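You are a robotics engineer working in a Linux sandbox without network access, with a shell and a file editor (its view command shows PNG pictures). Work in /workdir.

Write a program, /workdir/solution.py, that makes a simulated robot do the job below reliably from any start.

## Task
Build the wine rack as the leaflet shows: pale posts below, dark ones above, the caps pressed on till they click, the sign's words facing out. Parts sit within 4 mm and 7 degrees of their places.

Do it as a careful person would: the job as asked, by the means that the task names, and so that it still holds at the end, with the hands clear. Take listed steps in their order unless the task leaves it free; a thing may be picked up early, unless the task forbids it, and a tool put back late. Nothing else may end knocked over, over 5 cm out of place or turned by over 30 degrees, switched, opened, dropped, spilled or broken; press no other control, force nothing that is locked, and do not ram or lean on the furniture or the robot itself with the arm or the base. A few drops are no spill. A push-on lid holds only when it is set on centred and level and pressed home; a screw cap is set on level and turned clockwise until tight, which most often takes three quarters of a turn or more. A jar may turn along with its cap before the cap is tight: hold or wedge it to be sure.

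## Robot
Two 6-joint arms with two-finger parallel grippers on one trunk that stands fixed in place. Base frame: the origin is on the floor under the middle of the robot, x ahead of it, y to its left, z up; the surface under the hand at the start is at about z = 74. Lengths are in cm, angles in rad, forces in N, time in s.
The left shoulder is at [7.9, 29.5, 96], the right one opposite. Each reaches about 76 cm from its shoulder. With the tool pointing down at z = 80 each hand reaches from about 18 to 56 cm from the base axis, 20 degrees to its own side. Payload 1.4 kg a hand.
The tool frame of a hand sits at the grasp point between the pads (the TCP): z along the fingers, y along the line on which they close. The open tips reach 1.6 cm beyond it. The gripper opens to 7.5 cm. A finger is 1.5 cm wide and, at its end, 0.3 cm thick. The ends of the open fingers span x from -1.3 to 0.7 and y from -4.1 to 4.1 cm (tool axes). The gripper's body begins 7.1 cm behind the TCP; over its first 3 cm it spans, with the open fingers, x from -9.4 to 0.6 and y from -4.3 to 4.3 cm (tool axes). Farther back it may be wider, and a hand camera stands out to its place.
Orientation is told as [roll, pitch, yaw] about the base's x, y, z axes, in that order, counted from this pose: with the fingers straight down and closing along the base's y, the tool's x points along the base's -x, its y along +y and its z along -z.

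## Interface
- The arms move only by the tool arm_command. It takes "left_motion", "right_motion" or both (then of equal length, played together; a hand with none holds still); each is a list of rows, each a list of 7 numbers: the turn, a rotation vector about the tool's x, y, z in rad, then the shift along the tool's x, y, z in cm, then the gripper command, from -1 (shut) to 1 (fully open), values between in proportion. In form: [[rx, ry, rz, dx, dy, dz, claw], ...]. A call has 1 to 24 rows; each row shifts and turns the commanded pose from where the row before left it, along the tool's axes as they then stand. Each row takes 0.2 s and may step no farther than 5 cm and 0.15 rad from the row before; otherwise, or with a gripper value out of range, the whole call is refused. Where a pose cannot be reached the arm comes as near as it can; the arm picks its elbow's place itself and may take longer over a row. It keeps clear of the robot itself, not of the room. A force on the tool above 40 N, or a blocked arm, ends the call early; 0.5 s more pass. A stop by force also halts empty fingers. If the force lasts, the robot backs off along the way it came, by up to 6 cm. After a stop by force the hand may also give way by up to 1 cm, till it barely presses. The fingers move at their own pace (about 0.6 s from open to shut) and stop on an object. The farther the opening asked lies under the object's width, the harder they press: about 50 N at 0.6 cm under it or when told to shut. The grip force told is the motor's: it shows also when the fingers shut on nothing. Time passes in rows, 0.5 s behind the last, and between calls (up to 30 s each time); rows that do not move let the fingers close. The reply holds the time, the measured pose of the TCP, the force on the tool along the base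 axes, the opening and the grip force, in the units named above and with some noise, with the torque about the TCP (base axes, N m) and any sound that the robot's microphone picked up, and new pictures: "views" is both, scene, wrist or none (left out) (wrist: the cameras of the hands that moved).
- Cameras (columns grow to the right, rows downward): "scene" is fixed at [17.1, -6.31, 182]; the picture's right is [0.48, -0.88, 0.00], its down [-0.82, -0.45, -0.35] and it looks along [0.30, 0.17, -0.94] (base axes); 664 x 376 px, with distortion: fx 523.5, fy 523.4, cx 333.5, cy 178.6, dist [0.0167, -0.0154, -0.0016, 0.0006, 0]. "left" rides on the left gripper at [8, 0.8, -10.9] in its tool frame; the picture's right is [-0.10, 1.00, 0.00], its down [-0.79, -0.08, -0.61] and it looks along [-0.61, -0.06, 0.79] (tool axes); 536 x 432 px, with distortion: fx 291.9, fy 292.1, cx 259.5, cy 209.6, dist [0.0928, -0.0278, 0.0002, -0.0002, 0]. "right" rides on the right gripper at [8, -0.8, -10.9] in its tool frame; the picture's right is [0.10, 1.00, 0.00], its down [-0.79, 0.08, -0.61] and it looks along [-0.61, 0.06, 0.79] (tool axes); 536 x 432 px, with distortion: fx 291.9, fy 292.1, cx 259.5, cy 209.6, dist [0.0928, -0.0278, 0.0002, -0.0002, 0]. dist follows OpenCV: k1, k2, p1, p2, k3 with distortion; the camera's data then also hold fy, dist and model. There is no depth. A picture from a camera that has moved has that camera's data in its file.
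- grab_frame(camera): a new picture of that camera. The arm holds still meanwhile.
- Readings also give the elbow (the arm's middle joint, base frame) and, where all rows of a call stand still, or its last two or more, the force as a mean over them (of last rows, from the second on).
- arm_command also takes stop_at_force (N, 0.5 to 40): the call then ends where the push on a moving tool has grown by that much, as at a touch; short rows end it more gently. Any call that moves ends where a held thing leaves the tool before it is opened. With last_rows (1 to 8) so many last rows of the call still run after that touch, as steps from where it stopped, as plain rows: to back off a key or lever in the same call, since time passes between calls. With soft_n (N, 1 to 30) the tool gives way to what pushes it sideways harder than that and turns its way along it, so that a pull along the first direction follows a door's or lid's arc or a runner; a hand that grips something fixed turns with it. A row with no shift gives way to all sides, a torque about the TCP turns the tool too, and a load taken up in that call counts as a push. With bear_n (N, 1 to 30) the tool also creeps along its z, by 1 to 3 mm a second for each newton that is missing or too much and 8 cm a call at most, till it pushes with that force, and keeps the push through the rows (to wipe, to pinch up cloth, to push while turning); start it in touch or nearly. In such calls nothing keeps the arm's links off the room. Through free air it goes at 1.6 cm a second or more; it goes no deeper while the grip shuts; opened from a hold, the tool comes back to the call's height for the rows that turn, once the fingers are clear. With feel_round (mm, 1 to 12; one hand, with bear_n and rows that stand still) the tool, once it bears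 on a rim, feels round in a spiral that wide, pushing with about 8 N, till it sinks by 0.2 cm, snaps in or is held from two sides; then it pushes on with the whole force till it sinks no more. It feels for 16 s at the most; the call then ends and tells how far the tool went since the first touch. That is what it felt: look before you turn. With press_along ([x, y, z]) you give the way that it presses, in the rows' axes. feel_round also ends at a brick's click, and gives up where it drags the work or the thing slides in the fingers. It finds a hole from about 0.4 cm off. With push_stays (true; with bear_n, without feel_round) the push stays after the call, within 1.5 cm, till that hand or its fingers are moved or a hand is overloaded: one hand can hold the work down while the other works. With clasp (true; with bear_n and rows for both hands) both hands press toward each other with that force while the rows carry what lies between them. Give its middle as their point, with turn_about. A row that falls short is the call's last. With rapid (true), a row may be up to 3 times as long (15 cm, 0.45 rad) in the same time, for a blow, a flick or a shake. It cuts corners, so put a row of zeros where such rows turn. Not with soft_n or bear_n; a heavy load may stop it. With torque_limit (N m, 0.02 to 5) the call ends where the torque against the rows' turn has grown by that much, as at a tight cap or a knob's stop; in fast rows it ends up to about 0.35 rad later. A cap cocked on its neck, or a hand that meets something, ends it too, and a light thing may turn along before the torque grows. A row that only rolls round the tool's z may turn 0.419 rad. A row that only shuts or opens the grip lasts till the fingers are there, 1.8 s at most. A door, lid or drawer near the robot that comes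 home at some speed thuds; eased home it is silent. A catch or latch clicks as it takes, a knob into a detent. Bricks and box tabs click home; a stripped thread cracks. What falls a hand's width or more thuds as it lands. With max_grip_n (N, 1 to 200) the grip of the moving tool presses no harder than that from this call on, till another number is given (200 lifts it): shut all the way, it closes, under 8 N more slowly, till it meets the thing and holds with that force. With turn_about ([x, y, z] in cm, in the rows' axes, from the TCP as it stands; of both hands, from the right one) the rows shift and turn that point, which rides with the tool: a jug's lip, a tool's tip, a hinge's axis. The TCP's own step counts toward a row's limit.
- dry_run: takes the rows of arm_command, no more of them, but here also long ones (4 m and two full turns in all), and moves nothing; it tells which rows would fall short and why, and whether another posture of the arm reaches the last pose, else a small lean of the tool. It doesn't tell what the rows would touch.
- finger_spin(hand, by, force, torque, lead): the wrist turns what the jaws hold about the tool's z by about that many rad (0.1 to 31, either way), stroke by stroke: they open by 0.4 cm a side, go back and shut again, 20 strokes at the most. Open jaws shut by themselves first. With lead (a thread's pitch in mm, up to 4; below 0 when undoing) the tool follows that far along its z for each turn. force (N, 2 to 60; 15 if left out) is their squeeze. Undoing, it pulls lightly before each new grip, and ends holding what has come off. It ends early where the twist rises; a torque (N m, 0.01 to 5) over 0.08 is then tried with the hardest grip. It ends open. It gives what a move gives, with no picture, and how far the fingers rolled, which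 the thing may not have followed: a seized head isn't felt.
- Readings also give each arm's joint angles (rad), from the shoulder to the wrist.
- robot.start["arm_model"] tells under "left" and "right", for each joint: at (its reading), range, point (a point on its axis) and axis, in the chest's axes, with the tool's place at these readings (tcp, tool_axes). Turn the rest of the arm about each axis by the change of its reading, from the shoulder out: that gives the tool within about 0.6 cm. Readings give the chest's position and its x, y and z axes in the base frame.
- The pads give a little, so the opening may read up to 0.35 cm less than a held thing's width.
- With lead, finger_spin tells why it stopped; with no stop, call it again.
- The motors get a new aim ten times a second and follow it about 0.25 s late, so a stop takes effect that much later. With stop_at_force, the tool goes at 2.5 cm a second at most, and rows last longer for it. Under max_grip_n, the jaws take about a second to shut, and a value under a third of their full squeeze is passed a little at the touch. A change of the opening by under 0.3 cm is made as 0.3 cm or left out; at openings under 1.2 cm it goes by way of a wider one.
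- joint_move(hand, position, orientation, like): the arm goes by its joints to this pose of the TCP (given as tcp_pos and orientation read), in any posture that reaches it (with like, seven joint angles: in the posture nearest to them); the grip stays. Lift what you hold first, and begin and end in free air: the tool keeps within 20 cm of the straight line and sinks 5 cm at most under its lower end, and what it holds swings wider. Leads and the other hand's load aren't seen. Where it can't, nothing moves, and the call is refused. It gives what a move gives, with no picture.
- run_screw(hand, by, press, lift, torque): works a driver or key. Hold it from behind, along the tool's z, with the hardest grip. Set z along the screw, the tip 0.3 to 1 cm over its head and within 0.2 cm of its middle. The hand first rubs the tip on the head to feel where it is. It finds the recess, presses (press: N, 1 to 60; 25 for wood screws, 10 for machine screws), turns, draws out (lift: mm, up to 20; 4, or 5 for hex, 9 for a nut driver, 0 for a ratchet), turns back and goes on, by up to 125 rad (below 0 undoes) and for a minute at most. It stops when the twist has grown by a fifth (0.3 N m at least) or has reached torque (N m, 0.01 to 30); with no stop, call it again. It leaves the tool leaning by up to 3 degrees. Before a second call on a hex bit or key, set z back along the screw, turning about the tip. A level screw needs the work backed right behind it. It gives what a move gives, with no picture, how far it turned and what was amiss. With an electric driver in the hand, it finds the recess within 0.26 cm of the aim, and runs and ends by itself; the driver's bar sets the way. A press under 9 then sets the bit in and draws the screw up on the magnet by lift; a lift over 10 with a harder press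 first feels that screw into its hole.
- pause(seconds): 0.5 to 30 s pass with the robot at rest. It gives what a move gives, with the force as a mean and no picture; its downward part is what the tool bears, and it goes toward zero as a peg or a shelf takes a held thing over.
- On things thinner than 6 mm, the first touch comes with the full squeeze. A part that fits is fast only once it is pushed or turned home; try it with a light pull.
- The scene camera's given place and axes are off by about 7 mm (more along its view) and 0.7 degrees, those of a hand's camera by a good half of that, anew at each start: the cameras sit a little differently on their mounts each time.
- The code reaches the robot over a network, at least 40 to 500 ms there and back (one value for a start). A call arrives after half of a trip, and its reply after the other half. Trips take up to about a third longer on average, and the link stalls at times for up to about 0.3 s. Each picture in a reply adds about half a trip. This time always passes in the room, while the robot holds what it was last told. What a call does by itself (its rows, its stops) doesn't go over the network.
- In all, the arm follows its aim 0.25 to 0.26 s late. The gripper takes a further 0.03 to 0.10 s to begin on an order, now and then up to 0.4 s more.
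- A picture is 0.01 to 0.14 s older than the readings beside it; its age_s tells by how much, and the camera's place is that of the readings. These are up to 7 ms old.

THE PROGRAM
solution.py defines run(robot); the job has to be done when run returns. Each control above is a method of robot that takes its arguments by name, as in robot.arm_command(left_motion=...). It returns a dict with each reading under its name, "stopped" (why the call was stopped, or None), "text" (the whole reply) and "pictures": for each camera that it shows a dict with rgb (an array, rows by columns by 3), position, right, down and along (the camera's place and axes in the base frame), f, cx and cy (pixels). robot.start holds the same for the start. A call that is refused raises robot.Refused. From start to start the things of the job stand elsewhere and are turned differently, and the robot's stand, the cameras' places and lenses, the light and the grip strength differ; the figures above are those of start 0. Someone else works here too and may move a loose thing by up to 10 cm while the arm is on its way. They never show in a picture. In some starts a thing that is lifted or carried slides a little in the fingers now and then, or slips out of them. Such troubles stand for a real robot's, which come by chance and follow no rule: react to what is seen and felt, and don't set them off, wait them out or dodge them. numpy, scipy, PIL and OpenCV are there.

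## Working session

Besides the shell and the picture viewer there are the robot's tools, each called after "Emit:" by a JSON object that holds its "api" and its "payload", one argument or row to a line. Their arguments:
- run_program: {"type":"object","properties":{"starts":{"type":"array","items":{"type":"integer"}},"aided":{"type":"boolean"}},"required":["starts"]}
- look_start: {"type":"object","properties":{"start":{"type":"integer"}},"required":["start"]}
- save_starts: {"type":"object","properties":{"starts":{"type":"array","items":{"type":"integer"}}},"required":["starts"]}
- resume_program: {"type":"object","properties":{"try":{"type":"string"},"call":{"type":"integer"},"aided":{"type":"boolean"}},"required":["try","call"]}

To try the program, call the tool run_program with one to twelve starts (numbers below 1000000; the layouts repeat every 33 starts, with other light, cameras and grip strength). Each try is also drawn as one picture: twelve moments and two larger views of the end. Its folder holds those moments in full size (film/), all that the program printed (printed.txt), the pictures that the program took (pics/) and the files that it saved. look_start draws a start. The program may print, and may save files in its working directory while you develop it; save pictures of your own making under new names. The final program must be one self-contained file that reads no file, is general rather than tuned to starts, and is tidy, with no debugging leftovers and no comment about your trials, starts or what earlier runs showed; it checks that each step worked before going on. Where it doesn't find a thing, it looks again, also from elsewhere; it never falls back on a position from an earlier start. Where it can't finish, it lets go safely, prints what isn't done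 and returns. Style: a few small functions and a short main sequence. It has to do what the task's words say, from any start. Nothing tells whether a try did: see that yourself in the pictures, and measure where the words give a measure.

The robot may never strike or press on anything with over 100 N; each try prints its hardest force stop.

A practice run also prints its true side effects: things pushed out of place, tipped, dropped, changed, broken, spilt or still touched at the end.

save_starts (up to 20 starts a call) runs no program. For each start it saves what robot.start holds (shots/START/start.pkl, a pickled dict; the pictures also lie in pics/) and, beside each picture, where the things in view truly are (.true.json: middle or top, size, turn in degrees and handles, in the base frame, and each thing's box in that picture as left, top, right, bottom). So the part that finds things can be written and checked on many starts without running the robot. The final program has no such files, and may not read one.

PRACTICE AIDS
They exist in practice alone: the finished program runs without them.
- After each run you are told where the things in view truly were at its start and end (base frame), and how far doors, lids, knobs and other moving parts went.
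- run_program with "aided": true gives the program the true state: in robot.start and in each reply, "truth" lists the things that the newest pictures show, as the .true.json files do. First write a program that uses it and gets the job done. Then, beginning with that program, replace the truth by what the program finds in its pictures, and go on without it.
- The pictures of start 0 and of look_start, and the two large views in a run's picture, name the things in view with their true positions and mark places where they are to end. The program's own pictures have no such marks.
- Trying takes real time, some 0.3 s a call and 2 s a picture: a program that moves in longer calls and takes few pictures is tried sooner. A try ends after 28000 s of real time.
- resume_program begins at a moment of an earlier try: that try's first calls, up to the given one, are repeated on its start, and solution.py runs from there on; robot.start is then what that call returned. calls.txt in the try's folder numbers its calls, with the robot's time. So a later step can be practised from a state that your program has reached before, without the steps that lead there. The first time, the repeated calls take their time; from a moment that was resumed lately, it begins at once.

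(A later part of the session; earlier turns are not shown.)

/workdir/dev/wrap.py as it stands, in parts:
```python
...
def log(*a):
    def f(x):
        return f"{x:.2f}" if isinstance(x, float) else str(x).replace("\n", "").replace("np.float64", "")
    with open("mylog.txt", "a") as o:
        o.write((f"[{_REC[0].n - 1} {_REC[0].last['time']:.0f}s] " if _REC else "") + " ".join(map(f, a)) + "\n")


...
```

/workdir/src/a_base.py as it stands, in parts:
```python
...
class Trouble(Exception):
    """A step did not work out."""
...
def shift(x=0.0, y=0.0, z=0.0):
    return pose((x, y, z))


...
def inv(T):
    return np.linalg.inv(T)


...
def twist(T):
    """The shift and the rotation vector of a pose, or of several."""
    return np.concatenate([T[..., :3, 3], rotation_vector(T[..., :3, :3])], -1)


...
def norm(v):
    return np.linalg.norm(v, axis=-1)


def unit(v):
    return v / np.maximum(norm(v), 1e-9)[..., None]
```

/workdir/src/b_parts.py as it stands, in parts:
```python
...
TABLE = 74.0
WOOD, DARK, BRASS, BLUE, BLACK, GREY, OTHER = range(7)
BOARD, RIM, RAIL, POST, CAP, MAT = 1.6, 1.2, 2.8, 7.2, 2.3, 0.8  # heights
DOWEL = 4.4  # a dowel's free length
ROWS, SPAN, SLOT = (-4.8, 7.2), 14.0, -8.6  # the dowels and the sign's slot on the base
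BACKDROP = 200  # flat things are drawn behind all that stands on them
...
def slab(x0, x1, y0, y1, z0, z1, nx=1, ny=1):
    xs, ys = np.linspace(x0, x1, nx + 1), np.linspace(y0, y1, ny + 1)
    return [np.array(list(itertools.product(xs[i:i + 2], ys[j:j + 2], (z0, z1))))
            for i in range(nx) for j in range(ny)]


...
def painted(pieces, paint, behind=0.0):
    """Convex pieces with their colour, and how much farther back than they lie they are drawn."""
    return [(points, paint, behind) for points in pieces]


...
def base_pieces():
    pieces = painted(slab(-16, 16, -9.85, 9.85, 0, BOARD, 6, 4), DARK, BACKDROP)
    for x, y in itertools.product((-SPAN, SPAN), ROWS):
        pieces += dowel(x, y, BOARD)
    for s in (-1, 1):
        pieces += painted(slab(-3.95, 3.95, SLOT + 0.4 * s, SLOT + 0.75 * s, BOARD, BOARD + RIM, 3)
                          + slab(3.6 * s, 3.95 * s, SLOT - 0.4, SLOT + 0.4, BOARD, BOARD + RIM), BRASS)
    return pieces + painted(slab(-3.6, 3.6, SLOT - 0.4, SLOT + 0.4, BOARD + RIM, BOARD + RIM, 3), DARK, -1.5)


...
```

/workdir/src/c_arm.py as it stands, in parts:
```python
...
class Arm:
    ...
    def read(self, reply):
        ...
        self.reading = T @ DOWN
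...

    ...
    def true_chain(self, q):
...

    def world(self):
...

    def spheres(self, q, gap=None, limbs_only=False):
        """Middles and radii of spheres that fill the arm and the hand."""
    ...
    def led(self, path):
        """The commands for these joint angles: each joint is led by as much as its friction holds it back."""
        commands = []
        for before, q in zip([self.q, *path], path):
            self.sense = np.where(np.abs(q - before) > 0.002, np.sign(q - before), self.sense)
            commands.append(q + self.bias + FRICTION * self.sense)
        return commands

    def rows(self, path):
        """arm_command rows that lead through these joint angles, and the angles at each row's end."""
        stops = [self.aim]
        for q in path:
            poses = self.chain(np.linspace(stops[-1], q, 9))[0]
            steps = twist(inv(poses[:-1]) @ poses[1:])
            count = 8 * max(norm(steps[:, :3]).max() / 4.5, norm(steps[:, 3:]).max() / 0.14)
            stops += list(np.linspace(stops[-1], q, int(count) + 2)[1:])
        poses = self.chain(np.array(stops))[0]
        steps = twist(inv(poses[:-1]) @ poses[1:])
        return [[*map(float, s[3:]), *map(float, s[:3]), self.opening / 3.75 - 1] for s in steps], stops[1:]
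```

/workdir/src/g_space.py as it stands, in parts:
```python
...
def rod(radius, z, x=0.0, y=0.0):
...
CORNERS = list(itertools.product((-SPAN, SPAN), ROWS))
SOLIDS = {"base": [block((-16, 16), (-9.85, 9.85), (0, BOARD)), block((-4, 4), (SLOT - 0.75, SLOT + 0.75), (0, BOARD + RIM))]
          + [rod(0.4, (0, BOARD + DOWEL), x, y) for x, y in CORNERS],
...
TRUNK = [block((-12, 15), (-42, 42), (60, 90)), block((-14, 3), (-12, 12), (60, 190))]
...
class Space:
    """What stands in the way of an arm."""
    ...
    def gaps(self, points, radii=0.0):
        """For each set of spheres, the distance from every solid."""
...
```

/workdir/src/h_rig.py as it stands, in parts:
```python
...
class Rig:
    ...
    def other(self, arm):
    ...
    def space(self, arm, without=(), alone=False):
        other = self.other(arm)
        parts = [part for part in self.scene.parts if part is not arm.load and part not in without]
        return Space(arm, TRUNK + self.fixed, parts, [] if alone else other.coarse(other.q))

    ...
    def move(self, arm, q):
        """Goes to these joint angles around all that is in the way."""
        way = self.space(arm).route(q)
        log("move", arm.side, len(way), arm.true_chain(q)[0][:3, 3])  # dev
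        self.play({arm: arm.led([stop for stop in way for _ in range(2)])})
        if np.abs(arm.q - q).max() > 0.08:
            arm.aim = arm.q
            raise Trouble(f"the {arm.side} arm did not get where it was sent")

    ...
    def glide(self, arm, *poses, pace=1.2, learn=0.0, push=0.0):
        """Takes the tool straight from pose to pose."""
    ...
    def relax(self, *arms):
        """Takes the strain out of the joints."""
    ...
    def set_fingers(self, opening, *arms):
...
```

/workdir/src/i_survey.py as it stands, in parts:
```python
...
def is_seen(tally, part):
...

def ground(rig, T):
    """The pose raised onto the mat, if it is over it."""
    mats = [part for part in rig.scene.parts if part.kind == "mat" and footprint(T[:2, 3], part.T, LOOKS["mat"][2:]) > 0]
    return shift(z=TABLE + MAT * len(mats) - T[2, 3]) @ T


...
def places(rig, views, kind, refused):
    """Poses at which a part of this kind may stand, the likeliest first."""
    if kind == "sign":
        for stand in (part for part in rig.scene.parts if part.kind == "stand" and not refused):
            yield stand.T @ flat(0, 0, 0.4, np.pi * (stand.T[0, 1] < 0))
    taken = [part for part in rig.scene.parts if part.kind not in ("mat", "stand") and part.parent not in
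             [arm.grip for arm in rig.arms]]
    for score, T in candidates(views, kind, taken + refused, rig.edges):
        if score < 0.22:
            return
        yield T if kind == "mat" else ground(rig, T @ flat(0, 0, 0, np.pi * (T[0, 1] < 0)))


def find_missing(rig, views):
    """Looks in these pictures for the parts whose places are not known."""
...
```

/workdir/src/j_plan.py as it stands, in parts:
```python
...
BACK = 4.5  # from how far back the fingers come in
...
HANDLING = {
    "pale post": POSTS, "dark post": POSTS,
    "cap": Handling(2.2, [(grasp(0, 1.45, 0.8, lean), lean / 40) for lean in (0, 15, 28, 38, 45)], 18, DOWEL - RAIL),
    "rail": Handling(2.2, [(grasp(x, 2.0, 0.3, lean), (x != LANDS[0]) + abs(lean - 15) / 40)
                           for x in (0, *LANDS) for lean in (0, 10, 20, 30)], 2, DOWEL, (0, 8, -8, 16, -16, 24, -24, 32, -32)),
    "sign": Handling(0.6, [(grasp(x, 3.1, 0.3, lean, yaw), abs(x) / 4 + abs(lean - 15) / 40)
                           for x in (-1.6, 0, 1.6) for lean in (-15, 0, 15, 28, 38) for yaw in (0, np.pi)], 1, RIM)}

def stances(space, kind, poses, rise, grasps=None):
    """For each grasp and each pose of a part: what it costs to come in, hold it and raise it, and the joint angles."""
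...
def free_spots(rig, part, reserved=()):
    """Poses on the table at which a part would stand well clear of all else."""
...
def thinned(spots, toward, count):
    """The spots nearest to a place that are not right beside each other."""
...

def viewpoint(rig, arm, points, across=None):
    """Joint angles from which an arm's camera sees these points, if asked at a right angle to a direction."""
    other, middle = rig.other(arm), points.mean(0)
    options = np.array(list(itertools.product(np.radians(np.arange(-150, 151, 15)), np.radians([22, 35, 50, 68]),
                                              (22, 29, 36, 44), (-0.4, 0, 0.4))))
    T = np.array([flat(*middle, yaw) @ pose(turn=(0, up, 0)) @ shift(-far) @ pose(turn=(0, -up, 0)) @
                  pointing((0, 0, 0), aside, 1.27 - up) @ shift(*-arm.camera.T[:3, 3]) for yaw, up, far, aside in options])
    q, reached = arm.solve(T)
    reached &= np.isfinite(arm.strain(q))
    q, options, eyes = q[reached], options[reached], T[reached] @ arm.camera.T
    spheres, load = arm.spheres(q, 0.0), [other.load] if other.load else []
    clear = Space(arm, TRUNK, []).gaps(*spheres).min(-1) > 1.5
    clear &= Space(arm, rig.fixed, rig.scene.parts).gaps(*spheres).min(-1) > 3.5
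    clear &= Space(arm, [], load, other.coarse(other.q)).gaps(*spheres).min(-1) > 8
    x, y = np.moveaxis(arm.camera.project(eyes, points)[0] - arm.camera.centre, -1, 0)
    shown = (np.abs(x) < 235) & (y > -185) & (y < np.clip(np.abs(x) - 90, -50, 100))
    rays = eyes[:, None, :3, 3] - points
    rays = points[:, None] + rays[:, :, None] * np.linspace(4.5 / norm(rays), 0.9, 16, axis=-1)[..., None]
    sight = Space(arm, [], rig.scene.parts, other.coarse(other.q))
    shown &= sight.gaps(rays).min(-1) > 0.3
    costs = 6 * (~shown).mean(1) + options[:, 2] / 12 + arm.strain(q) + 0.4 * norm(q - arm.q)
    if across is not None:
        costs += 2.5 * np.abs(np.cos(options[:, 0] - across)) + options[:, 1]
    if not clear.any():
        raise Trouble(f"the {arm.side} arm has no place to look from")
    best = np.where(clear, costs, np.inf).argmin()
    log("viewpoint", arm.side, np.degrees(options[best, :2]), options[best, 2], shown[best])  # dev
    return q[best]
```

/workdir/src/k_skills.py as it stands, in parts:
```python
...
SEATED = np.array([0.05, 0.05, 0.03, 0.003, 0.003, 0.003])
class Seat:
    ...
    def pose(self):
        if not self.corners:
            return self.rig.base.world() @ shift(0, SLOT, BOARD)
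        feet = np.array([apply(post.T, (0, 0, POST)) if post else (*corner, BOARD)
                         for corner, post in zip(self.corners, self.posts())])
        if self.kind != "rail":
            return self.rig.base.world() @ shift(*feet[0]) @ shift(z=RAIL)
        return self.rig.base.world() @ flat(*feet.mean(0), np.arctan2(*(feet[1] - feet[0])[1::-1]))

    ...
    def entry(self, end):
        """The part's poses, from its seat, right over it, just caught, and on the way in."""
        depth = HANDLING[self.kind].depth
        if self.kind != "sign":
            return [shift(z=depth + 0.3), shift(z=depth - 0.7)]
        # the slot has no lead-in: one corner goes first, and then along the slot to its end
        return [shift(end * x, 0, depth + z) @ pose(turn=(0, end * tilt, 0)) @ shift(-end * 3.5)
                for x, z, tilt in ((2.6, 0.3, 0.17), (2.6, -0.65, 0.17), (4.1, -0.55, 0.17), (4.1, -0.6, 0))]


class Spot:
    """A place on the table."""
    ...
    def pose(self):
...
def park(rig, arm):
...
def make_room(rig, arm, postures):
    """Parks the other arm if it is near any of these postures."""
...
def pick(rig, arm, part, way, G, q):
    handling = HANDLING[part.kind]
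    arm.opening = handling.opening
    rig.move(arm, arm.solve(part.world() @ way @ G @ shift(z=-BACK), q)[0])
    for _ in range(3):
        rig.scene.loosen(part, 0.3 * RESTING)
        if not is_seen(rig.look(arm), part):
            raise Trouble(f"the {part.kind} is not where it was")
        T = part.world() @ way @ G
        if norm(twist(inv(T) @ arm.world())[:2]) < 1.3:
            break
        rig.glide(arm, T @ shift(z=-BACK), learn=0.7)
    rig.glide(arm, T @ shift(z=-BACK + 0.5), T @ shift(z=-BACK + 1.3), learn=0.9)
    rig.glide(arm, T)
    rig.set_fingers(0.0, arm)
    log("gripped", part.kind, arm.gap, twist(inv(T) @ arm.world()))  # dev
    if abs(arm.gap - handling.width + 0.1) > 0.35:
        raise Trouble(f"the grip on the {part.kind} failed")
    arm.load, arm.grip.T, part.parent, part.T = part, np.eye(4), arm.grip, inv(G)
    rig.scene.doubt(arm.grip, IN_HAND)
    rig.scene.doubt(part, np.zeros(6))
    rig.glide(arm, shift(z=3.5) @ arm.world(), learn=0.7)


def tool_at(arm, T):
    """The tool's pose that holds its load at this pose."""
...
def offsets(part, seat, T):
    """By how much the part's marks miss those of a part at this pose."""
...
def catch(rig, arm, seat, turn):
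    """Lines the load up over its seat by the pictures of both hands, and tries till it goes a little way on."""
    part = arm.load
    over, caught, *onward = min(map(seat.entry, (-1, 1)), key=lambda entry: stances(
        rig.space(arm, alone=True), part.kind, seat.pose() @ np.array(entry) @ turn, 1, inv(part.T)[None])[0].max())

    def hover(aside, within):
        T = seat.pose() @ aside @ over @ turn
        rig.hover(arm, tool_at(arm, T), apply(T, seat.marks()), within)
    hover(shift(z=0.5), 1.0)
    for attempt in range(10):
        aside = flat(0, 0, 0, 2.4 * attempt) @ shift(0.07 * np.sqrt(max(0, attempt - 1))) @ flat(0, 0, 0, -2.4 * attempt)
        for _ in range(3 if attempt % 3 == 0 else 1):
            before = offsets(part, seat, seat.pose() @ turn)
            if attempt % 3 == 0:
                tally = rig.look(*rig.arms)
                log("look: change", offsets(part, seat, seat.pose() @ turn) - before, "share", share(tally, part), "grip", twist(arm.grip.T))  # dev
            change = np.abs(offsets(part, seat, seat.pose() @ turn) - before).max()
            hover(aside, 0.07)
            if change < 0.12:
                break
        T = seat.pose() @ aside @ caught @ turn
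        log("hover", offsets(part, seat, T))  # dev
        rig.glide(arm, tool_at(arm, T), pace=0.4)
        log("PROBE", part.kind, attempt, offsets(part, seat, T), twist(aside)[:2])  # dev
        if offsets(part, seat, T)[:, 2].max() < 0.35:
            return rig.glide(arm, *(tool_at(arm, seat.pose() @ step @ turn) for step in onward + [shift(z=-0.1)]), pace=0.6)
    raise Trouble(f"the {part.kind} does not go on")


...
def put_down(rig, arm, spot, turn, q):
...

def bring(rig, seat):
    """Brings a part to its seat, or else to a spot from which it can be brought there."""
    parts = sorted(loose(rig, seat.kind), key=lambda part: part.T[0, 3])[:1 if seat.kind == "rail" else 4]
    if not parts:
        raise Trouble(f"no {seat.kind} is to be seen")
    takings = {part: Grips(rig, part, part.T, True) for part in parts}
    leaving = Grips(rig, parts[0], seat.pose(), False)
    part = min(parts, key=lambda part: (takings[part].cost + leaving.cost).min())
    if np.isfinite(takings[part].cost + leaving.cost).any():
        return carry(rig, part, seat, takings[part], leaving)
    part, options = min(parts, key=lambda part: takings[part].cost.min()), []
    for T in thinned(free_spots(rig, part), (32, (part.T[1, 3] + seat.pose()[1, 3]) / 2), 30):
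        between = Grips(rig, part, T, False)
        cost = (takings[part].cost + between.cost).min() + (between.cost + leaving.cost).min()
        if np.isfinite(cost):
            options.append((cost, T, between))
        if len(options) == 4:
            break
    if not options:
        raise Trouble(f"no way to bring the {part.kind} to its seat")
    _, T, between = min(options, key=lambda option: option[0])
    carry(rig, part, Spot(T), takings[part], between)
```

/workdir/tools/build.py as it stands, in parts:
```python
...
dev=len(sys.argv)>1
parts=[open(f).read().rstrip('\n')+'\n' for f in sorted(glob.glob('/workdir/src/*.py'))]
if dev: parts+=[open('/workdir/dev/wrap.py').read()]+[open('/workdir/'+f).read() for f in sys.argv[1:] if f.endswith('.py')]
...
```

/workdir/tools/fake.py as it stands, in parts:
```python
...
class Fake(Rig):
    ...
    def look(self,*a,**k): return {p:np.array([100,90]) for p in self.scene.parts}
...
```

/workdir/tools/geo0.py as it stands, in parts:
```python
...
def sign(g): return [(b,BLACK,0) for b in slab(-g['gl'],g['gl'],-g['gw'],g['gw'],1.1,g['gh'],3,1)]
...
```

View /workdir/view/b.png

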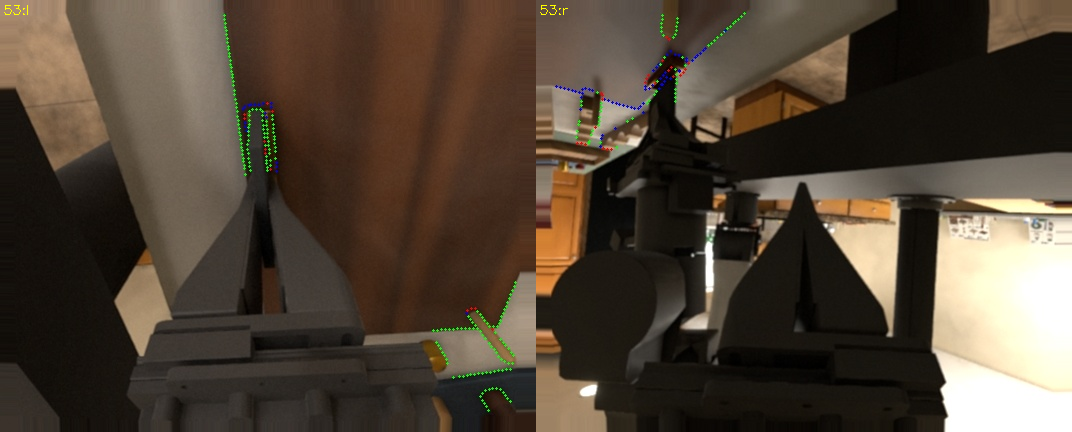

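View /workdir/view/a.png

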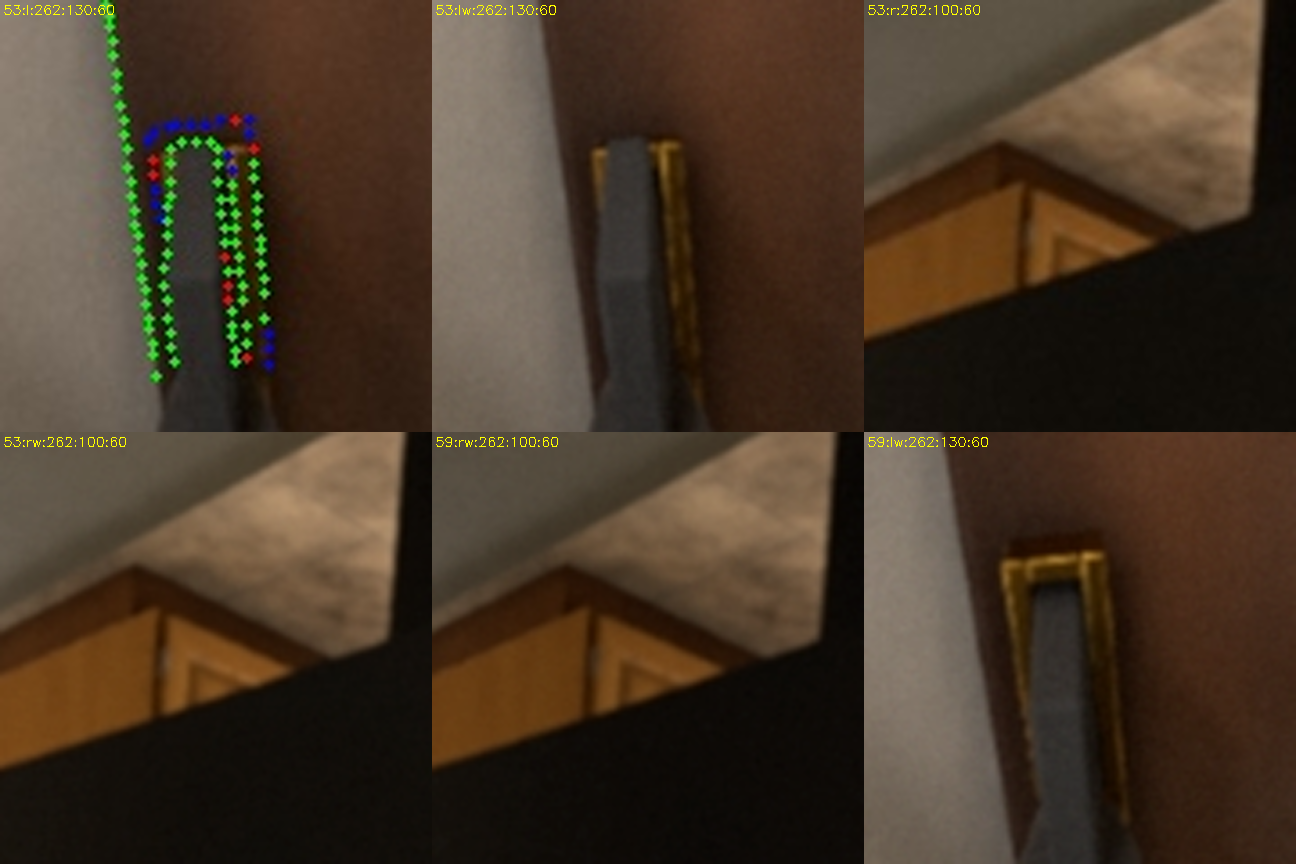

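```bash
cd /workdir && python3 - <<'EOF'
def sub(f,a,b,c=1):
    p='/workdir/src/'+f; s=open(p).read(); assert a in s,(f,a); open(p,'w').write(s.replace(a,b))
sub('c_arm.py','''        commands = []
        for before, q in zip([self.q, *path], path):
            self.sense = np.where(np.abs(q - before) > 0.002, np.sign(q - before), self.sense)
''','''        commands, last = [], self.q
        for q in path:
            moved = np.abs(q - last) > 0.002
            self.sense, last = np.where(moved, np.sign(q - last), self.sense), np.where(moved, q, last)
''')
sub('c_arm.py','''            count = 8 * max(norm(steps[:, :3]).max() / 4.5, norm(steps[:, 3:]).max() / 0.14)
''','''            count = max(norm(steps[:, :3]).max() / 0.56, norm(steps[:, 3:]).max() / 0.0175, np.abs(q - stops[-1]).max() / 0.15)
''')
sub('h_rig.py','''        if np.abs(arm.q - q).max() > 0.08:
''','''        miss = twist(inv(arm.world()) @ arm.true_chain(q)[0])
        if norm(miss[:3]) > 2.5 or norm(miss[3:]) > 0.12:
''')
sub('b_parts.py','''        pieces += painted(slab(-3.95, 3.95, SLOT + 0.4 * s, SLOT + 0.75 * s, BOARD, BOARD + RIM, 3)
                          + slab(3.6 * s, 3.95 * s, SLOT - 0.4, SLOT + 0.4, BOARD, BOARD + RIM), BRASS)
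    return pieces + painted(slab(-3.6, 3.6, SLOT - 0.4, SLOT + 0.4, BOARD + RIM, BOARD + RIM, 3), DARK, -1.5)''','''        pieces += painted(slab(-3.95, 3.95, SLOT + 0.4 * s, SLOT + 0.75 * s, RIM, RIM, 3)
                          + slab(3.6 * s, 3.95 * s, SLOT - 0.4, SLOT + 0.4, RIM, RIM), BRASS)
    return pieces''')
sub('b_parts.py',"BOARD, RIM, RAIL, POST, CAP, MAT = 1.6, 1.2, 2.8, 7.2, 2.3, 0.8  # heights","BOARD, RAIL, POST, CAP, MAT = 1.6, 2.8, 7.2, 2.3, 0.8  # heights\nFLOOR, RIM = 1.8, 2.8  # the slot's floor and rim over the table")
sub('b_parts.py',"14.0, -8.6","14.0, -8.57")
sub('g_space.py',"(0, BOARD + RIM))","(0, RIM))")
sub('j_plan.py',"1, RIM)}","1, RIM - FLOOR)}")
sub('j_plan.py',"np.radians([22, 35, 50, 68])","np.radians([25, 37, 50, 68])")
sub('j_plan.py',"+ options[:, 1]\n","+ 2 * np.abs(options[:, 1] - 0.65)\n")
sub('j_plan.py',"costs = 6 * (~shown).mean(1) + options[:, 2] / 12","costs = 6 * (~shown).mean(1) + np.abs(x.mean(1)) / 200 + options[:, 2] / 12")
sub('k_skills.py',"shift(0, SLOT, BOARD)","shift(0, SLOT, FLOOR)")
sub('k_skills.py',"shift(z=depth - 0.7)]","shift(z=depth - 0.9)]")
sub('k_skills.py',"((2.6, 0.3, 0.17), (2.6, -0.65, 0.17), (4.1, -0.55, 0.17), (4.1, -0.6, 0))","((2.7, 0.3, 0.17), (2.7, -0.8, 0.17), (4.0, -0.65, 0.17), (4.0, -0.7, 0))")
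sub('k_skills.py','''        if offsets(part, seat, T)[:, 2].max() < 0.35:
            return rig.glide(arm, *(tool_at(arm, seat.pose() @ step @ turn) for step in onward + [shift(z=-0.1)]), pace=0.6)
''','''        if offsets(part, seat, T)[:, 2].max() < 0.35:
            return rig.glide(arm, *(tool_at(arm, seat.pose() @ step @ turn) for step in onward + [shift(z=-0.1)]), pace=0.6)
''')
sub('k_skills.py','''            raise Trouble(f"the {part.kind} is not where it was")''','''            mislay(rig, part)
            raise Trouble(f"the {part.kind} is not where it was")''')
sub('k_skills.py','''    if not is_seen(rig.look(arm), part):
        raise Trouble(f"the {part.kind} does not stand''','''    if not is_seen(rig.look(arm), part):
        mislay(rig, part)
        raise Trouble(f"the {part.kind} does not stand''')
sub('i_survey.py','''def ground(rig, T):''','''def mislay(rig, part):
    """Enters a part as lost, with the place where it last was."""
    part.parent, part.T = None, part.world()
    rig.scene.parts.remove(part)
    rig.missing.append(part)


def ground(rig, T):''')
sub('i_survey.py','''    taken = [part for part in rig.scene.parts if part.kind not in ("mat", "stand") and part.parent not in
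             [arm.grip for arm in rig.arms]]''','''    taken = [part for part in rig.scene.parts if part.kind not in ("mat", "stand") and part.parent is None]''')
open('/workdir/src/m_recover.py','w').write('''# ---------------------------------------------------------------- getting over trouble


def search(rig):
    """Looks for the missing parts from two sides, around where they last were and then all over the table."""
    front, right, _ = rig.edges
    around = [part.T[:2, 3] for part in rig.missing if part.T[0, 3]]
    for x, y in around + [(front + dx, right + dy) for dy in (14, 36, 62, 90) for dx in (10, 30)]:
        if not rig.missing:
            return
        points = np.array([(x + dx, y + dy, TABLE + 2) for dx in (-9, 0, 9) for dy in (-9, 0, 9)])
        arm, views = min(rig.arms, key=lambda arm: abs(arm.pivots[0, 1] - y)), []
        park(rig, rig.other(arm))
        arm.opening = 0.0
        for _ in range(3):
            rig.move(arm, viewpoint(rig, arm, points, unlike=[view.T for view in views]))
            rig.look(arm)
            views += rig.seen
            if len(views) > 1:
                find_missing(rig, views)
            if not rig.missing:
                return


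def set_aside(rig, arm):
    """Puts what a hand holds on a free spot."""
    part, space = arm.load, rig.space(arm, alone=True)
    spots = np.array(thinned(free_spots(rig, part), (34, arm.pivots[0, 1] / 2), 40))
    turns = HANDLING[part.kind].turns
    costs, q = stances(space, part.kind, (spots[:, None] @ turns).reshape(-1, 4, 4), 3, inv(part.T)[None])
    if not np.isfinite(costs.min()):
        raise Trouble(f"there is no room to put the {part.kind} down")
    best = costs[0].argmin()
    make_room(rig, arm, np.linspace(arm.q, q[0, best], 7))
    put_down(rig, arm, Spot(spots[best // len(turns)]), turns[best % len(turns)], q[0, best])


def free_hands(rig):
    """Empties both hands and draws them back from the parts."""
    rig.relax(*rig.arms)
    for arm in rig.arms:
        part = arm.load
        for below in rig.scene.parts:
            below.under = [other for other in below.under if other is not part]
        if part and arm.gap < 0.3:
            arm.load = None
            mislay(rig, part)
        elif part:
            rig.glide(arm, shift(z=HANDLING[part.kind].depth + 1) @ arm.world())
            set_aside(rig, arm)
        elif rig.space(arm, alone=True).gaps(*arm.spheres(arm.q)).min() < 1:
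            rig.set_fingers(max(arm.opening, arm.gap + 1.6), arm)
            rig.glide(arm, arm.world() @ shift(z=-BACK))


def persist(rig, step, *things):
    """Does a step; after trouble it frees the hands, finds what got lost and does the step anew."""
    for attempt in range(6):
        try:
            if attempt:
                free_hands(rig)
                search(rig)
            return step(rig, *things)
        except Trouble as trouble:
            log("TROUBLE", trouble)  # dev
            last = trouble
    raise last
''')
sub('j_plan.py','def viewpoint(rig, arm, points, across=None):','def viewpoint(rig, arm, points, across=None, unlike=()):')
sub('j_plan.py','''    if not clear.any():''','''    for T in unlike:
        costs += 5 * np.exp(-norm(unit(eyes[:, :3, 3] - middle) - unit(T[:3, 3] - middle)) / 0.5)
    if not clear.any():''')
sub('z_main.py',"bring(rig, seat)","persist(rig, bring, seat)")
sub('h_rig.py','''        return Space(arm, TRUNK + self.fixed, parts,''','''        unknown = [rod(11, (0, TABLE + part.shape.points[:, 2].max()), *part.T[:2, 3]) for part in self.missing if part.T[0, 3]]
        return Space(arm, TRUNK + self.fixed + unknown, parts,''')
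EOF
python3 tools/fake.py 4 10 25 32; cat tools/t7.py
```

```text
4 no way to bring the cap to its seat 19 sL2 rL3 rL5 pL1 pR1 pR1 pR1 rL2 rL1 dL1 dR1 dR0 dR0 rL3 rL2 cL3 cR2 cL3 cR3 58s sim 613s
import sys; sys.path.insert(0,'/workdir/tools')
from lib import *
import lib,types
def quiet(*a):
    if a[0]=='found':
        if a[1]: print('  found',len(a[1]),'min good',min([x[2] for x in a[1] if x[2]>.45]+[9]),'low',[(k,p,float(s)) for k,p,s in a[1] if s<.6])
    else: print(' ',*a)
lib.log=quiet
D={}
for s in map(int,sys.argv[1:]):
    L=load(f'008_start{s}'); rig=Rig(types.SimpleNamespace(start=L[0])); t=time.time(); print('--',s)
    take_stock(rig,L[1:7]); tr=truths(L); errs=[]
    G=[T for k,T in tr if k=='base'][0]@inv(rig.base.T); G=flat(*G[:2,3],0,heading(G)) if 0 else G
    for k,T in tr:
        T=inv(G)@T
        if not any(p.kind==k for p in rig.scene.parts): continue
        p=min([p for p in rig.scene.parts if p.kind==k],key=lambda p:norm(p.T[:2,3]-T[:2,3])); e=p.T[:3,3]-T[:3,3]; errs.append(e)
        if k in('base','sign') and abs(wrap(heading(p.T)-heading(T)))>.1 or norm(e[:2])>.9: print('  BAD',k,e,np.degrees(heading(p.T)),np.degrees(heading(T)))
    print('  missing',[p.kind for p in rig.missing],'err',np.abs(errs).max(0),round(time.time()-t,1),'s')
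    pickle.dump(dict(parts=[(p.kind,p.T) for p in rig.scene.parts],edges=rig.edges),open(f'/workdir/view/layout{s}.pkl','wb'))Traceback (most recent call last):
  File "/workdir/tools/fake.py", line 26, in <module>
    rig=make(s); t=time.time(); carries=[]
  File "/workdir/tools/fake.py", line 14, in make
    D=pickle.load(open(f'/workdir/view/layout{s}.pkl','rb')); rig=Fake(types.SimpleNamespace(start=start(s))); rig.width=0
                  ~~~~^^^^^^^^^^^^^^^^^^^^^^^^^^^^^^^^^^^^^
FileNotFoundError: [Errno 2] No such file or directory: '/workdir/view/layout10.pkl'
```

```bash
cd /workdir && python3 tools/build.py dev
```

```text
built 1624 lines
```

Emit:
{"api": "run_program", "payload": {
  "starts": [4,10,25,32],
  "aided": true
}}

```text
start 4: the program ran to its end; ended at 792 s after 426 calls; force stops 0; side effects: wr rail is still touched; picture: runs/016_start4/film.png
truly, at the start (base frame, cm): rack base middle [35.3, 12.7, 77.0], turned -90.0 degrees; scalloped rail middle [23.0, 47.6, 75.4], turned -94.0 degrees; scalloped rail middle [29.7, 47.3, 75.4], turned -86.0 degrees; scalloped rail middle [35.6, 46.9, 75.4], turned -87.0 degrees; scalloped rail middle [40.9, 46.9, 75.4], turned -90.0 degrees; scalloped rail middle [47.7, 47.7, 75.4], turned -89.0 degrees; scalloped rail middle [54.8, 46.2, 75.4], turned -93.0 degrees; dark post middle [48.1, -14.8, 80.6], turned -79.0 degrees; dark post middle [49.1, -19.9, 80.6], turned -79.0 degrees; dark post middle [50.1, -25.0, 80.6], turned -79.0 degrees; dark post middle [51.1, -30.1, 80.6], turned -79.0 degrees; pale post middle [42.2, -15.9, 80.6], turned -79.0 degrees; pale post middle [43.2, -21.0, 80.6], turned -79.0 degrees; pale post middle [44.2, -26.1, 80.6], turned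 -79.0 degrees; pale post middle [45.2, -31.2, 80.6], turned -79.0 degrees; slate sign middle [23.2, -13.3, 76.5], turned -72.0 degrees
truly, at the end (base frame, cm): rack base middle [35.3, 12.6, 77.0], turned -90.0 degrees; scalloped rail middle [42.6, 12.6, 77.2], turned 90.0 degrees; scalloped rail middle [30.7, 12.6, 77.2], turned 90.0 degrees; scalloped rail middle [30.8, 12.6, 82.4], turned 90.0 degrees; scalloped rail middle [40.9, 46.9, 75.4], turned -90.0 degrees; scalloped rail middle [47.7, 47.7, 75.4], turned -89.0 degrees; scalloped rail middle [54.8, 46.2, 75.4], turned -93.0 degrees; dark post middle [48.1, -14.8, 80.6], turned -79.0 degrees; dark post middle [49.1, -19.9, 80.6], turned -79.0 degrees; dark post middle [50.1, -25.0, 80.6], turned -79.0 degrees; dark post middle [51.1, -30.1, 80.6], turned -79.0 degrees; pale post middle [42.2, -15.9, 80.6], turned -79.0 degrees; pale post middle [43.2, -21.0, 80.6], turned -79.0 degrees; pale post middle [44.2, -26.1, 80.6], turned -79.0 degrees; pale post middle [45.2, -31.2, 80.6], turned -79.0 degrees; slate sign middle [26.8, 12.7, 77.9], turned -90.0 degrees
Not done: the rail does not go on

start 10: the program ran to its end; ended at 676 s after 352 calls; force stops 0; side effects: wr rail is still touched; picture: runs/016_start10/film.png
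truly, at the start (base frame, cm): rack base middle [39.3, 9.0, 77.0], turned -90.0 degrees; scalloped rail middle [24.7, 30.5, 75.4], turned -88.0 degrees; scalloped rail middle [29.7, 42.7, 75.4], turned -89.0 degrees; scalloped rail middle [36.0, 42.7, 75.4], turned -93.0 degrees; scalloped rail middle [40.8, 42.5, 75.4], turned -90.0 degrees; scalloped rail middle [45.3, 44.2, 75.4], turned -87.0 degrees; scalloped rail middle [53.6, 44.5, 75.4], turned -89.0 degrees; dark post middle [48.4, -17.9, 80.6], turned -90.0 degrees; dark post middle [48.4, -23.1, 80.6], turned -90.0 degrees; dark post middle [48.4, -28.3, 80.6], turned -90.0 degrees; dark post middle [48.4, -33.5, 80.6], turned -90.0 degrees; pale post middle [42.4, -17.9, 80.6], turned -90.0 degrees; pale post middle [42.4, -23.1, 80.6], turned -90.0 degrees; pale post middle [42.4, -28.3, 80.6], turned -90.0 degrees; pale post middle [42.4, -33.5, 80.6], turned -90.0 degrees; slate sign middle [27.1, -28.1, 76.5], turned -73.0 degrees
truly, at the end (base frame, cm): rack base middle [39.3, 9.0, 77.0], turned -90.0 degrees; scalloped rail middle [46.7, 9.0, 77.2], turned -90.0 degrees; scalloped rail middle [34.6, 8.9, 77.2], turned 90.0 degrees; scalloped rail middle [46.7, 8.9, 92.5], turned 90.0 degrees; scalloped rail middle [40.8, 42.5, 75.4], turned -90.0 degrees; scalloped rail middle [45.3, 44.2, 75.4], turned -87.0 degrees; scalloped rail middle [53.6, 44.5, 75.4], turned -89.0 degrees; dark post middle [48.4, -17.8, 80.6], turned -90.0 degrees; dark post middle [48.3, -23.0, 80.6], turned -90.0 degrees; dark post middle [48.4, -28.2, 80.6], turned -90.0 degrees; dark post middle [48.4, -33.4, 80.6], turned -90.0 degrees; pale post middle [46.7, 23.0, 84.4], turned 39.0 degrees; pale post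 middle [34.7, 23.0, 84.4], turned 39.0 degrees; pale post middle [34.6, -5.0, 84.4], turned 0.0 degrees; pale post middle [46.6, -5.0, 84.4], turned 20.0 degrees; slate sign middle [30.7, 9.0, 77.9], turned -90.0 degrees
Not done: a place is out of the left arm's reach

start 25: the program ran to its end; ended at 661 s after 371 calls; force stops 0; side effects: wr rail is still touched; picture: runs/016_start25/film.png
truly, at the start (base frame, cm): rack base middle [39.3, 6.9, 77.0], turned -90.0 degrees; scalloped rail middle [21.1, 18.0, 75.4], turned 101.0 degrees; scalloped rail middle [29.4, 42.0, 75.4], turned -87.0 degrees; scalloped rail middle [35.9, 44.0, 75.4], turned -93.0 degrees; scalloped rail middle [41.9, 41.5, 75.4], turned -88.0 degrees; scalloped rail middle [48.1, 40.5, 75.4], turned -90.0 degrees; scalloped rail middle [54.7, 27.5, 75.4], turned -91.0 degrees; dark post middle [47.8, -14.2, 80.6], turned -90.0 degrees; dark post middle [47.7, -19.4, 80.6], turned -90.0 degrees; dark post middle [47.7, -24.6, 80.6], turned -90.0 degrees; dark post middle [47.7, -29.8, 80.6], turned -90.0 degrees; pale post middle [41.8, -14.2, 80.6], turned -90.0 degrees; pale post middle [41.7, -19.4, 80.6], turned -90.0 degrees; pale post middle [41.7, -24.6, 80.6], turned -90.0 degrees; pale post middle [41.7, -29.8, 80.6], turned -90.0 degrees; slate sign middle [23.0, -27.1, 76.5], turned -100.0 degrees
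truly, at the end (base frame, cm): rack base middle [39.3, 6.9, 77.0], turned -90.0 degrees; scalloped rail middle [46.6, 6.9, 93.0], turned 90.0 degrees; scalloped rail middle [46.6, 6.9, 77.2], turned 90.0 degrees; scalloped rail middle [34.6, 6.9, 77.2], turned 90.0 degrees; scalloped rail middle [41.9, 41.5, 75.4], turned -88.0 degrees; scalloped rail middle [48.1, 40.5, 75.4], turned -90.0 degrees; scalloped rail middle [54.7, 27.5, 75.4], turned -91.0 degrees; dark post middle [47.7, -14.2, 80.6], turned -90.0 degrees; dark post middle [47.7, -19.4, 80.6], turned -90.0 degrees; dark post middle [47.7, -24.6, 80.6], turned -90.0 degrees; dark post middle [47.7, -29.8, 80.6], turned -90.0 degrees; pale post middle [46.6, 21.0, 84.4], turned -80.0 degrees; pale post middle [46.7, -7.0, 84.4], turned -99.0 degrees; pale post middle [34.7, -7.1, 84.4], turned 0.0 degrees; pale post middle [34.6, 20.9, 84.4], turned -118.0 degrees; slate sign middle [30.7, 6.8, 77.9], turned -90.0 degrees
Not done: a place is out of the right arm's reach

start 32: the program ran to its end; ended at 528 s after 347 calls; force stops 0; side effects: none; picture: runs/016_start32/film.png
truly, at the start (base frame, cm): rack base middle [32.2, 12.2, 77.0], turned -100.0 degrees; scalloped rail middle [25.3, 47.9, 75.4], turned -89.0 degrees; scalloped rail middle [31.1, 48.7, 75.4], turned -91.0 degrees; scalloped rail middle [36.3, 51.2, 75.4], turned 92.0 degrees; scalloped rail middle [40.8, 47.5, 75.4], turned -90.0 degrees; scalloped rail middle [46.0, 48.3, 75.4], turned -89.0 degrees; scalloped rail middle [57.3, 45.0, 75.4], turned 94.0 degrees; dark post middle [47.1, -11.2, 80.6], turned -81.0 degrees; dark post middle [47.9, -16.4, 80.6], turned -81.0 degrees; dark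 post middle [48.7, -21.5, 80.6], turned -81.0 degrees; dark post middle [49.5, -26.7, 80.6], turned -81.0 degrees; pale post middle [41.2, -12.2, 80.6], turned -81.0 degrees; pale post middle [42.0, -17.3, 80.6], turned -81.0 degrees; pale post middle [42.8, -22.4, 80.6], turned -81.0 degrees; pale post middle [43.6, -27.6, 80.6], turned -81.0 degrees; slate sign middle [24.0, -11.5, 76.5], turned -86.0 degrees
truly, at the end (base frame, cm): rack base middle [32.2, 12.2, 77.0], turned -100.0 degrees; scalloped rail middle [25.3, 47.9, 75.4], turned -89.0 degrees; scalloped rail middle [31.1, 48.7, 75.4], turned -91.0 degrees; scalloped rail middle [36.3, 51.2, 75.4], turned 92.0 degrees; scalloped rail middle [40.8, 47.5, 75.4], turned -90.0 degrees; scalloped rail middle [46.0, 48.3, 75.4], turned -89.0 degrees; scalloped rail middle [57.3, 45.0, 75.4], turned 94.0 degrees; dark post middle [47.1, -11.2, 80.6], turned -81.0 degrees; dark post middle [47.9, -16.4, 80.6], turned -81.0 degrees; dark post middle [48.7, -21.5, 80.6], turned -81.0 degrees; dark post middle [49.5, -26.7, 80.6], turned -81.0 degrees; pale post middle [41.2, -12.2, 80.6], turned -81.0 degrees; pale post middle [42.0, -17.3, 80.6], turned -81.0 degrees; pale post middle [42.8, -22.4, 80.6], turned -81.0 degrees; pale post middle [43.6, -27.6, 80.6], turned -81.0 degrees; slate sign middle [26.0, -10.9, 74.6], turned -86.0 degrees
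Not done: the grip on the sign failed
```

```bash
cd /workdir; cat > tools/brief.sh <<'EOF'
#!/bin/bash
# brief.sh run [pattern] : key lines of mylog
grep -E "${2:-CARRY|PROBE|SEATED|TROUBLE|CRASH|Traceback|BASE}" /workdir/runs/$1/mylog.txt | sed -E 's/ +/ /g; s/\[ /[/g; s/ \]/]/g; s/ grasp / g/; s/ way / w/; s/ cost.*//; s/ grip \[.*//' | cut -c1-${3:-130}
EOF
chmod +x tools/brief.sh; for s in 10 25; do echo == $s; tools/brief.sh 016_start$s | awk '!/PROBE/ || ++n<60' | head -64; done
```

```text
== 10
[19 39s] CARRY sign [27.27 -27.93 74.4] to [30.88 9.28 75.94] left g18 w0
[38 86s] PROBE sign 0 [[-0.18 -0.11 0.68] [-0.14 -0.11 0.69]] [0. 0.]
[40 89s] PROBE sign 1 [[-0.11 0.11 0.09] [-0.11 0.11 0.08]] [0. 0.]
[44 95s] SEATED? [[-0.09 0.09 -0.09] [-0.15 0.09 -0.09]] share 0.33
[47 100s] CARRY rail [24.65 30.92 74.] to [46.65 9.28 75.65] right g7 w9
[68 142s] PROBE rail 0 [[0.09 0. 0.54] [0.1 0. 0.59]] [0. 0.]
[73 150s] PROBE rail 1 [[0.09 -0.05 0.5] [0.18 -0.05 0.57]] [0. 0.]
[78 159s] PROBE rail 2 [[0.05 0.06 0.6] [0.22 0.06 0.63]] [0.01 -0.07]
[83 168s] PROBE rail 3 [[0.05 0.06 0.42] [0.05 0.06 0.55]] [0.06 0.08]
[88 177s] PROBE rail 4 [[0.01 -0.05 0.61] [0.1 -0.05 0.6]] [-0.12 -0.02]
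[93 186s] PROBE rail 5 [[0.21 -0. 0.4] [0.23 -0. 0.52]] [0.12 -0.08]
[104 205s] PROBE rail 6 [[0.14 0.06 0.62] [0.17 0.06 0.63]] [-0.04 0.15]
[109 214s] PROBE rail 7 [[0.19 -0.08 0.49] [0.27 -0.08 0.48]] [-0.08 -0.15]
[114 223s] PROBE rail 8 [[0.12 0.11 0.28] [0.07 0.11 0.37]] [0.17 0.06]
[120 234s] PROBE rail 9 [[-0.03 -0.03 0.61] [0.02 -0.03 0.61]] [-0.18 0.08]
[120 234s] TROUBLE the rail does not go on
[132 256s] CARRY rail [24.43 23.23 74.] to [46.66 9.27 75.64] right g6 w0
[152 293s] PROBE rail 0 [[-0.19 -0.03 0.83] [-0.25 -0.03 0.73]] [0. 0.]
[157 302s] PROBE rail 1 [[0.16 0.09 0.57] [0.18 0.09 0.7]] [0. 0.]
[162 311s] PROBE rail 2 [[0.2 0. 0.31] [0.11 0. 0.43]] [0.01 -0.07]
[168 321s] PROBE rail 3 [[0.08 -0. 0.19] [0.11 -0. 0.27]] [0.06 0.08]
[172 327s] SEATED? [[0.09 0.08 0.24] [0.18 0.08 0.18]] share 0.96
[175 331s] CARRY rail [29.68 43.24 74.] to [34.66 9.27 75.73] left g5 w9
[191 369s] PROBE rail 0 [[-0.01 -0.06 -0.03] [-0.02 -0.05 -0.1]] [0. 0.]
[195 374s] SEATED? [[0. -0.02 0.02] [0.02 -0.02 0.07]] share 0.97
[198 379s] CARRY pale post [42.57 -17.67 74.8] to [46.69 23.27 78.48] left g2 w14
[214 415s] PROBE pale post 0 [[0.05 0.06 -0.04] [0.05 0.06 -0.04]] [0. 0.]
[218 419s] SEATED? [[0.09 0.03 0.21] [0.09 0.03 0.21]] share 0.37
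[221 424s] CARRY pale post [42.56 -22.89 74.81] to [34.69 23.28 78.55] right g2 w14
[239 466s] PROBE pale post 0 [[0.02 0.1 0.01] [0.02 0.1 0.01]] [0. 0.]
[243 470s] SEATED? [[0.09 0.14 0.14] [0.09 0.14 0.14]] share 0.24
[246 475s] CARRY pale post [42.55 -33.33 74.81] to [46.67 -4.73 78.44] right g0 w14
[267 522s] PROBE pale post 0 [[0.05 -0.05 0.16] [0.05 -0.05 0.16]] [0. 0.]
[271 527s] SEATED? [[0.12 -0.04 0.2] [0.12 -0.04 0.2]] share 0.68
[274 532s] CARRY pale post [42.55 -28.1 74.8] to [34.67 -4.73 78.51] right g1 w0
[292 570s] PROBE pale post 0 [[0.03 -0.05 -0.12] [0.03 -0.05 -0.12]] [0. 0.]
[296 575s] SEATED? [[0.05 -0.04 0.1] [0.05 -0.04 0.1]] share 0.66
[299 580s] CARRY rail [36.03 43.31 73.99] to [46.76 9.26 85.66] left g4 w9
[318 622s] PROBE rail 0 [[-0.09 -0.06 -0.02] [-0.1 -0.06 0.01]] [0. 0.]
[322 628s] SEATED? [[-0.02 0.07 0.44] [-0.01 0.07 0.43]] share 0.89
[330 642s] PROBE rail 0 [[-0.02 0.02 0.05] [0. 0.02 0.03]] [0. 0.]
[334 648s] SEATED? [[-0.04 0.01 0.46] [-0.01 0.01 0.45]] share 0.90
[342 662s] PROBE rail 0 [[0.02 0.02 -0.01] [0.09 0.02 -0.06]] [0. 0.]
[346 668s] SEATED? [[0. 0.05 0.44] [0.06 0.05 0.43]] share 0.87
[347 670s] TROUBLE the rail does not go on
[348 672s] TROUBLE a place is out of the left arm's reach
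[349 672s] TROUBLE a place is out of the left arm's reach
[350 674s] TROUBLE a place is out of the left arm's reach
[351 674s] TROUBLE a place is out of the left arm's reach
[352 676s] TROUBLE a place is out of the left arm's reach
== 25
[19 35s] CARRY sign [23.65 -26.93 74.4] to [31.05 7.16 75.88] left g16 w0
[41 84s] PROBE sign 0 [[-0.05 -0.09 0.59] [-0.08 -0.09 0.56]] [0. 0.]
[45 90s] PROBE sign 1 [[-0.08 0.05 0.57] [-0.06 0.05 0.57]] [0. 0.]
[50 98s] PROBE sign 2 [[-0.09 0.05 0.57] [-0.11 0.05 0.54]] [0.01 -0.07]
[60 113s] PROBE sign 3 [[-0.13 -0. -0.13] [-0.14 -0. -0.14]] [0.06 0.08]
[64 118s] SEATED? [[-0.05 0.1 -0.15] [-0.12 0.1 -0.21]] share 0.50
[67 122s] CARRY rail [29.13 42.4 74.] to [46.82 7.48 75.62] left g4 w9
[86 158s] PROBE rail 0 [[0.01 -0.01 0.08] [-0.01 -0.01 0.12]] [0. 0.]
[90 163s] SEATED? [[0.09 -0.03 0.25] [0.1 -0.03 0.17]] share 0.96
[93 167s] CARRY rail [35.66 44.5 74.] to [34.82 7.24 75.69] left g6 w9
[111 204s] PROBE rail 0 [[0. 0.07 0.12] [0.06 0.08 -0.06]] [0. 0.]
[115 209s] SEATED? [[-0. -0.01 0.1] [0.08 -0.01 0.03]] share 0.96
[118 213s] CARRY pale post [42.34 -13.77 74.81] to [46.56 21.48 78.44] left g2 w14
[136 247s] PROBE pale post 0 [[0.1 0.14 0.06] [0.1 0.14 0.06]] [0. 0.]
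[140 251s] SEATED? [[0.14 0.08 0.44] [0.14 0.08 0.44]] share 0.48
[148 263s] PROBE pale post 0 [[0.06 0.13 -0.04] [0.06 0.13 -0.04]] [0. 0.]
[152 268s] SEATED? [[0.14 0.09 0.42] [0.14 0.09 0.42]] share 0.45
[160 280s] PROBE pale post 0 [[0.06 0.13 -0.03] [0.06 0.13 -0.03]] [0. 0.]
[164 284s] SEATED? [[0.1 0.12 0.41] [0.1 0.12 0.41]] share 0.47
[165 285s] TROUBLE the pale post does not go on
[203 382s] CARRY pale post [53.53 51.17 74.] to [46.51 21.47 78.46] left g1 w0
[221 414s] PROBE pale post 0 [[0.11 0.01 0.22] [0.11 0.01 0.22]] [0. 0.]
[225 418s] SEATED? [[0.14 0.02 -0.2] [0.14 0.02 -0.2]] share 0.38
[228 422s] CARRY pale post [42.51 -29.43 74.81] to [34.51 21.22 78.51] right g1 w4
[249 467s] PROBE pale post 0 [[-0.04 0.1 0.44] [-0.04 0.1 0.44]] [0. 0.]
[252 471s] PROBE pale post 1 [[-0.02 0.01 -0.08] [-0.02 0.01 -0.08]] [0. 0.]
[256 475s] SEATED? [[0.03 0.07 0.06] [0.03 0.07 0.06]] share 0.41
[259 479s] CARRY pale post [42.4 -19.01 74.81] to [47.1 -6.52 78.47] left g2 w14
[278 516s] PROBE pale post 0 [[0.07 0.06 0.01] [0.07 0.06 0.01]] [0. 0.]
[282 520s] SEATED? [[0.05 0.07 0.18] [0.05 0.07 0.18]] share 0.60
[285 524s] CARRY pale post [42.45 -24.22 74.81] to [35.11 -6.78 78.51] right g1 w0
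[306 563s] PROBE pale post 0 [[-0.06 -0.1 -0.19] [-0.06 -0.1 -0.19]] [0. 0.]
[310 567s] SEATED? [[0.03 -0.1 0.11] [0.03 -0.1 0.11]] share 0.68
[313 571s] CARRY rail [21.14 18.21 73.99] to [46.86 7.45 85.67] right g7 w9
[331 605s] PROBE rail 0 [[-0.02 -0.05 -0.24] [-0.04 -0.05 -0.34]] [0. 0.]
[335 610s] SEATED? [[0.05 0.08 0.4] [0.02 0.08 0.42]] share 0.78
[346 627s] PROBE rail 0 [[0.05 -0.16 0.05] [0.17 -0.16 0.09]] [0. 0.]
[350 632s] SEATED? [[0.08 -0.04 0.36] [0.06 -0.04 0.45]] share 0.76
[358 645s] PROBE rail 0 [[0.01 0.07 0.64] [0.12 0.07 0.7]] [0. 0.]
[361 650s] PROBE rail 1 [[0.09 0.06 0.12] [0.11 0.06 0.11]] [0. 0.]
[365 654s] SEATED? [[0.09 0.1 0.39] [0.06 0.1 0.41]] share 0.78
[366 656s] TROUBLE the rail does not go on
[367 657s] TROUBLE a place is out of the right arm's reach
[368 658s] TROUBLE a place is out of the right arm's reach
[369 659s] TROUBLE a place is out of the right arm's reach
[370 660s] TROUBLE a place is out of the right arm's reach
[371 661s] TROUBLE a place is out of the right arm's reach
```

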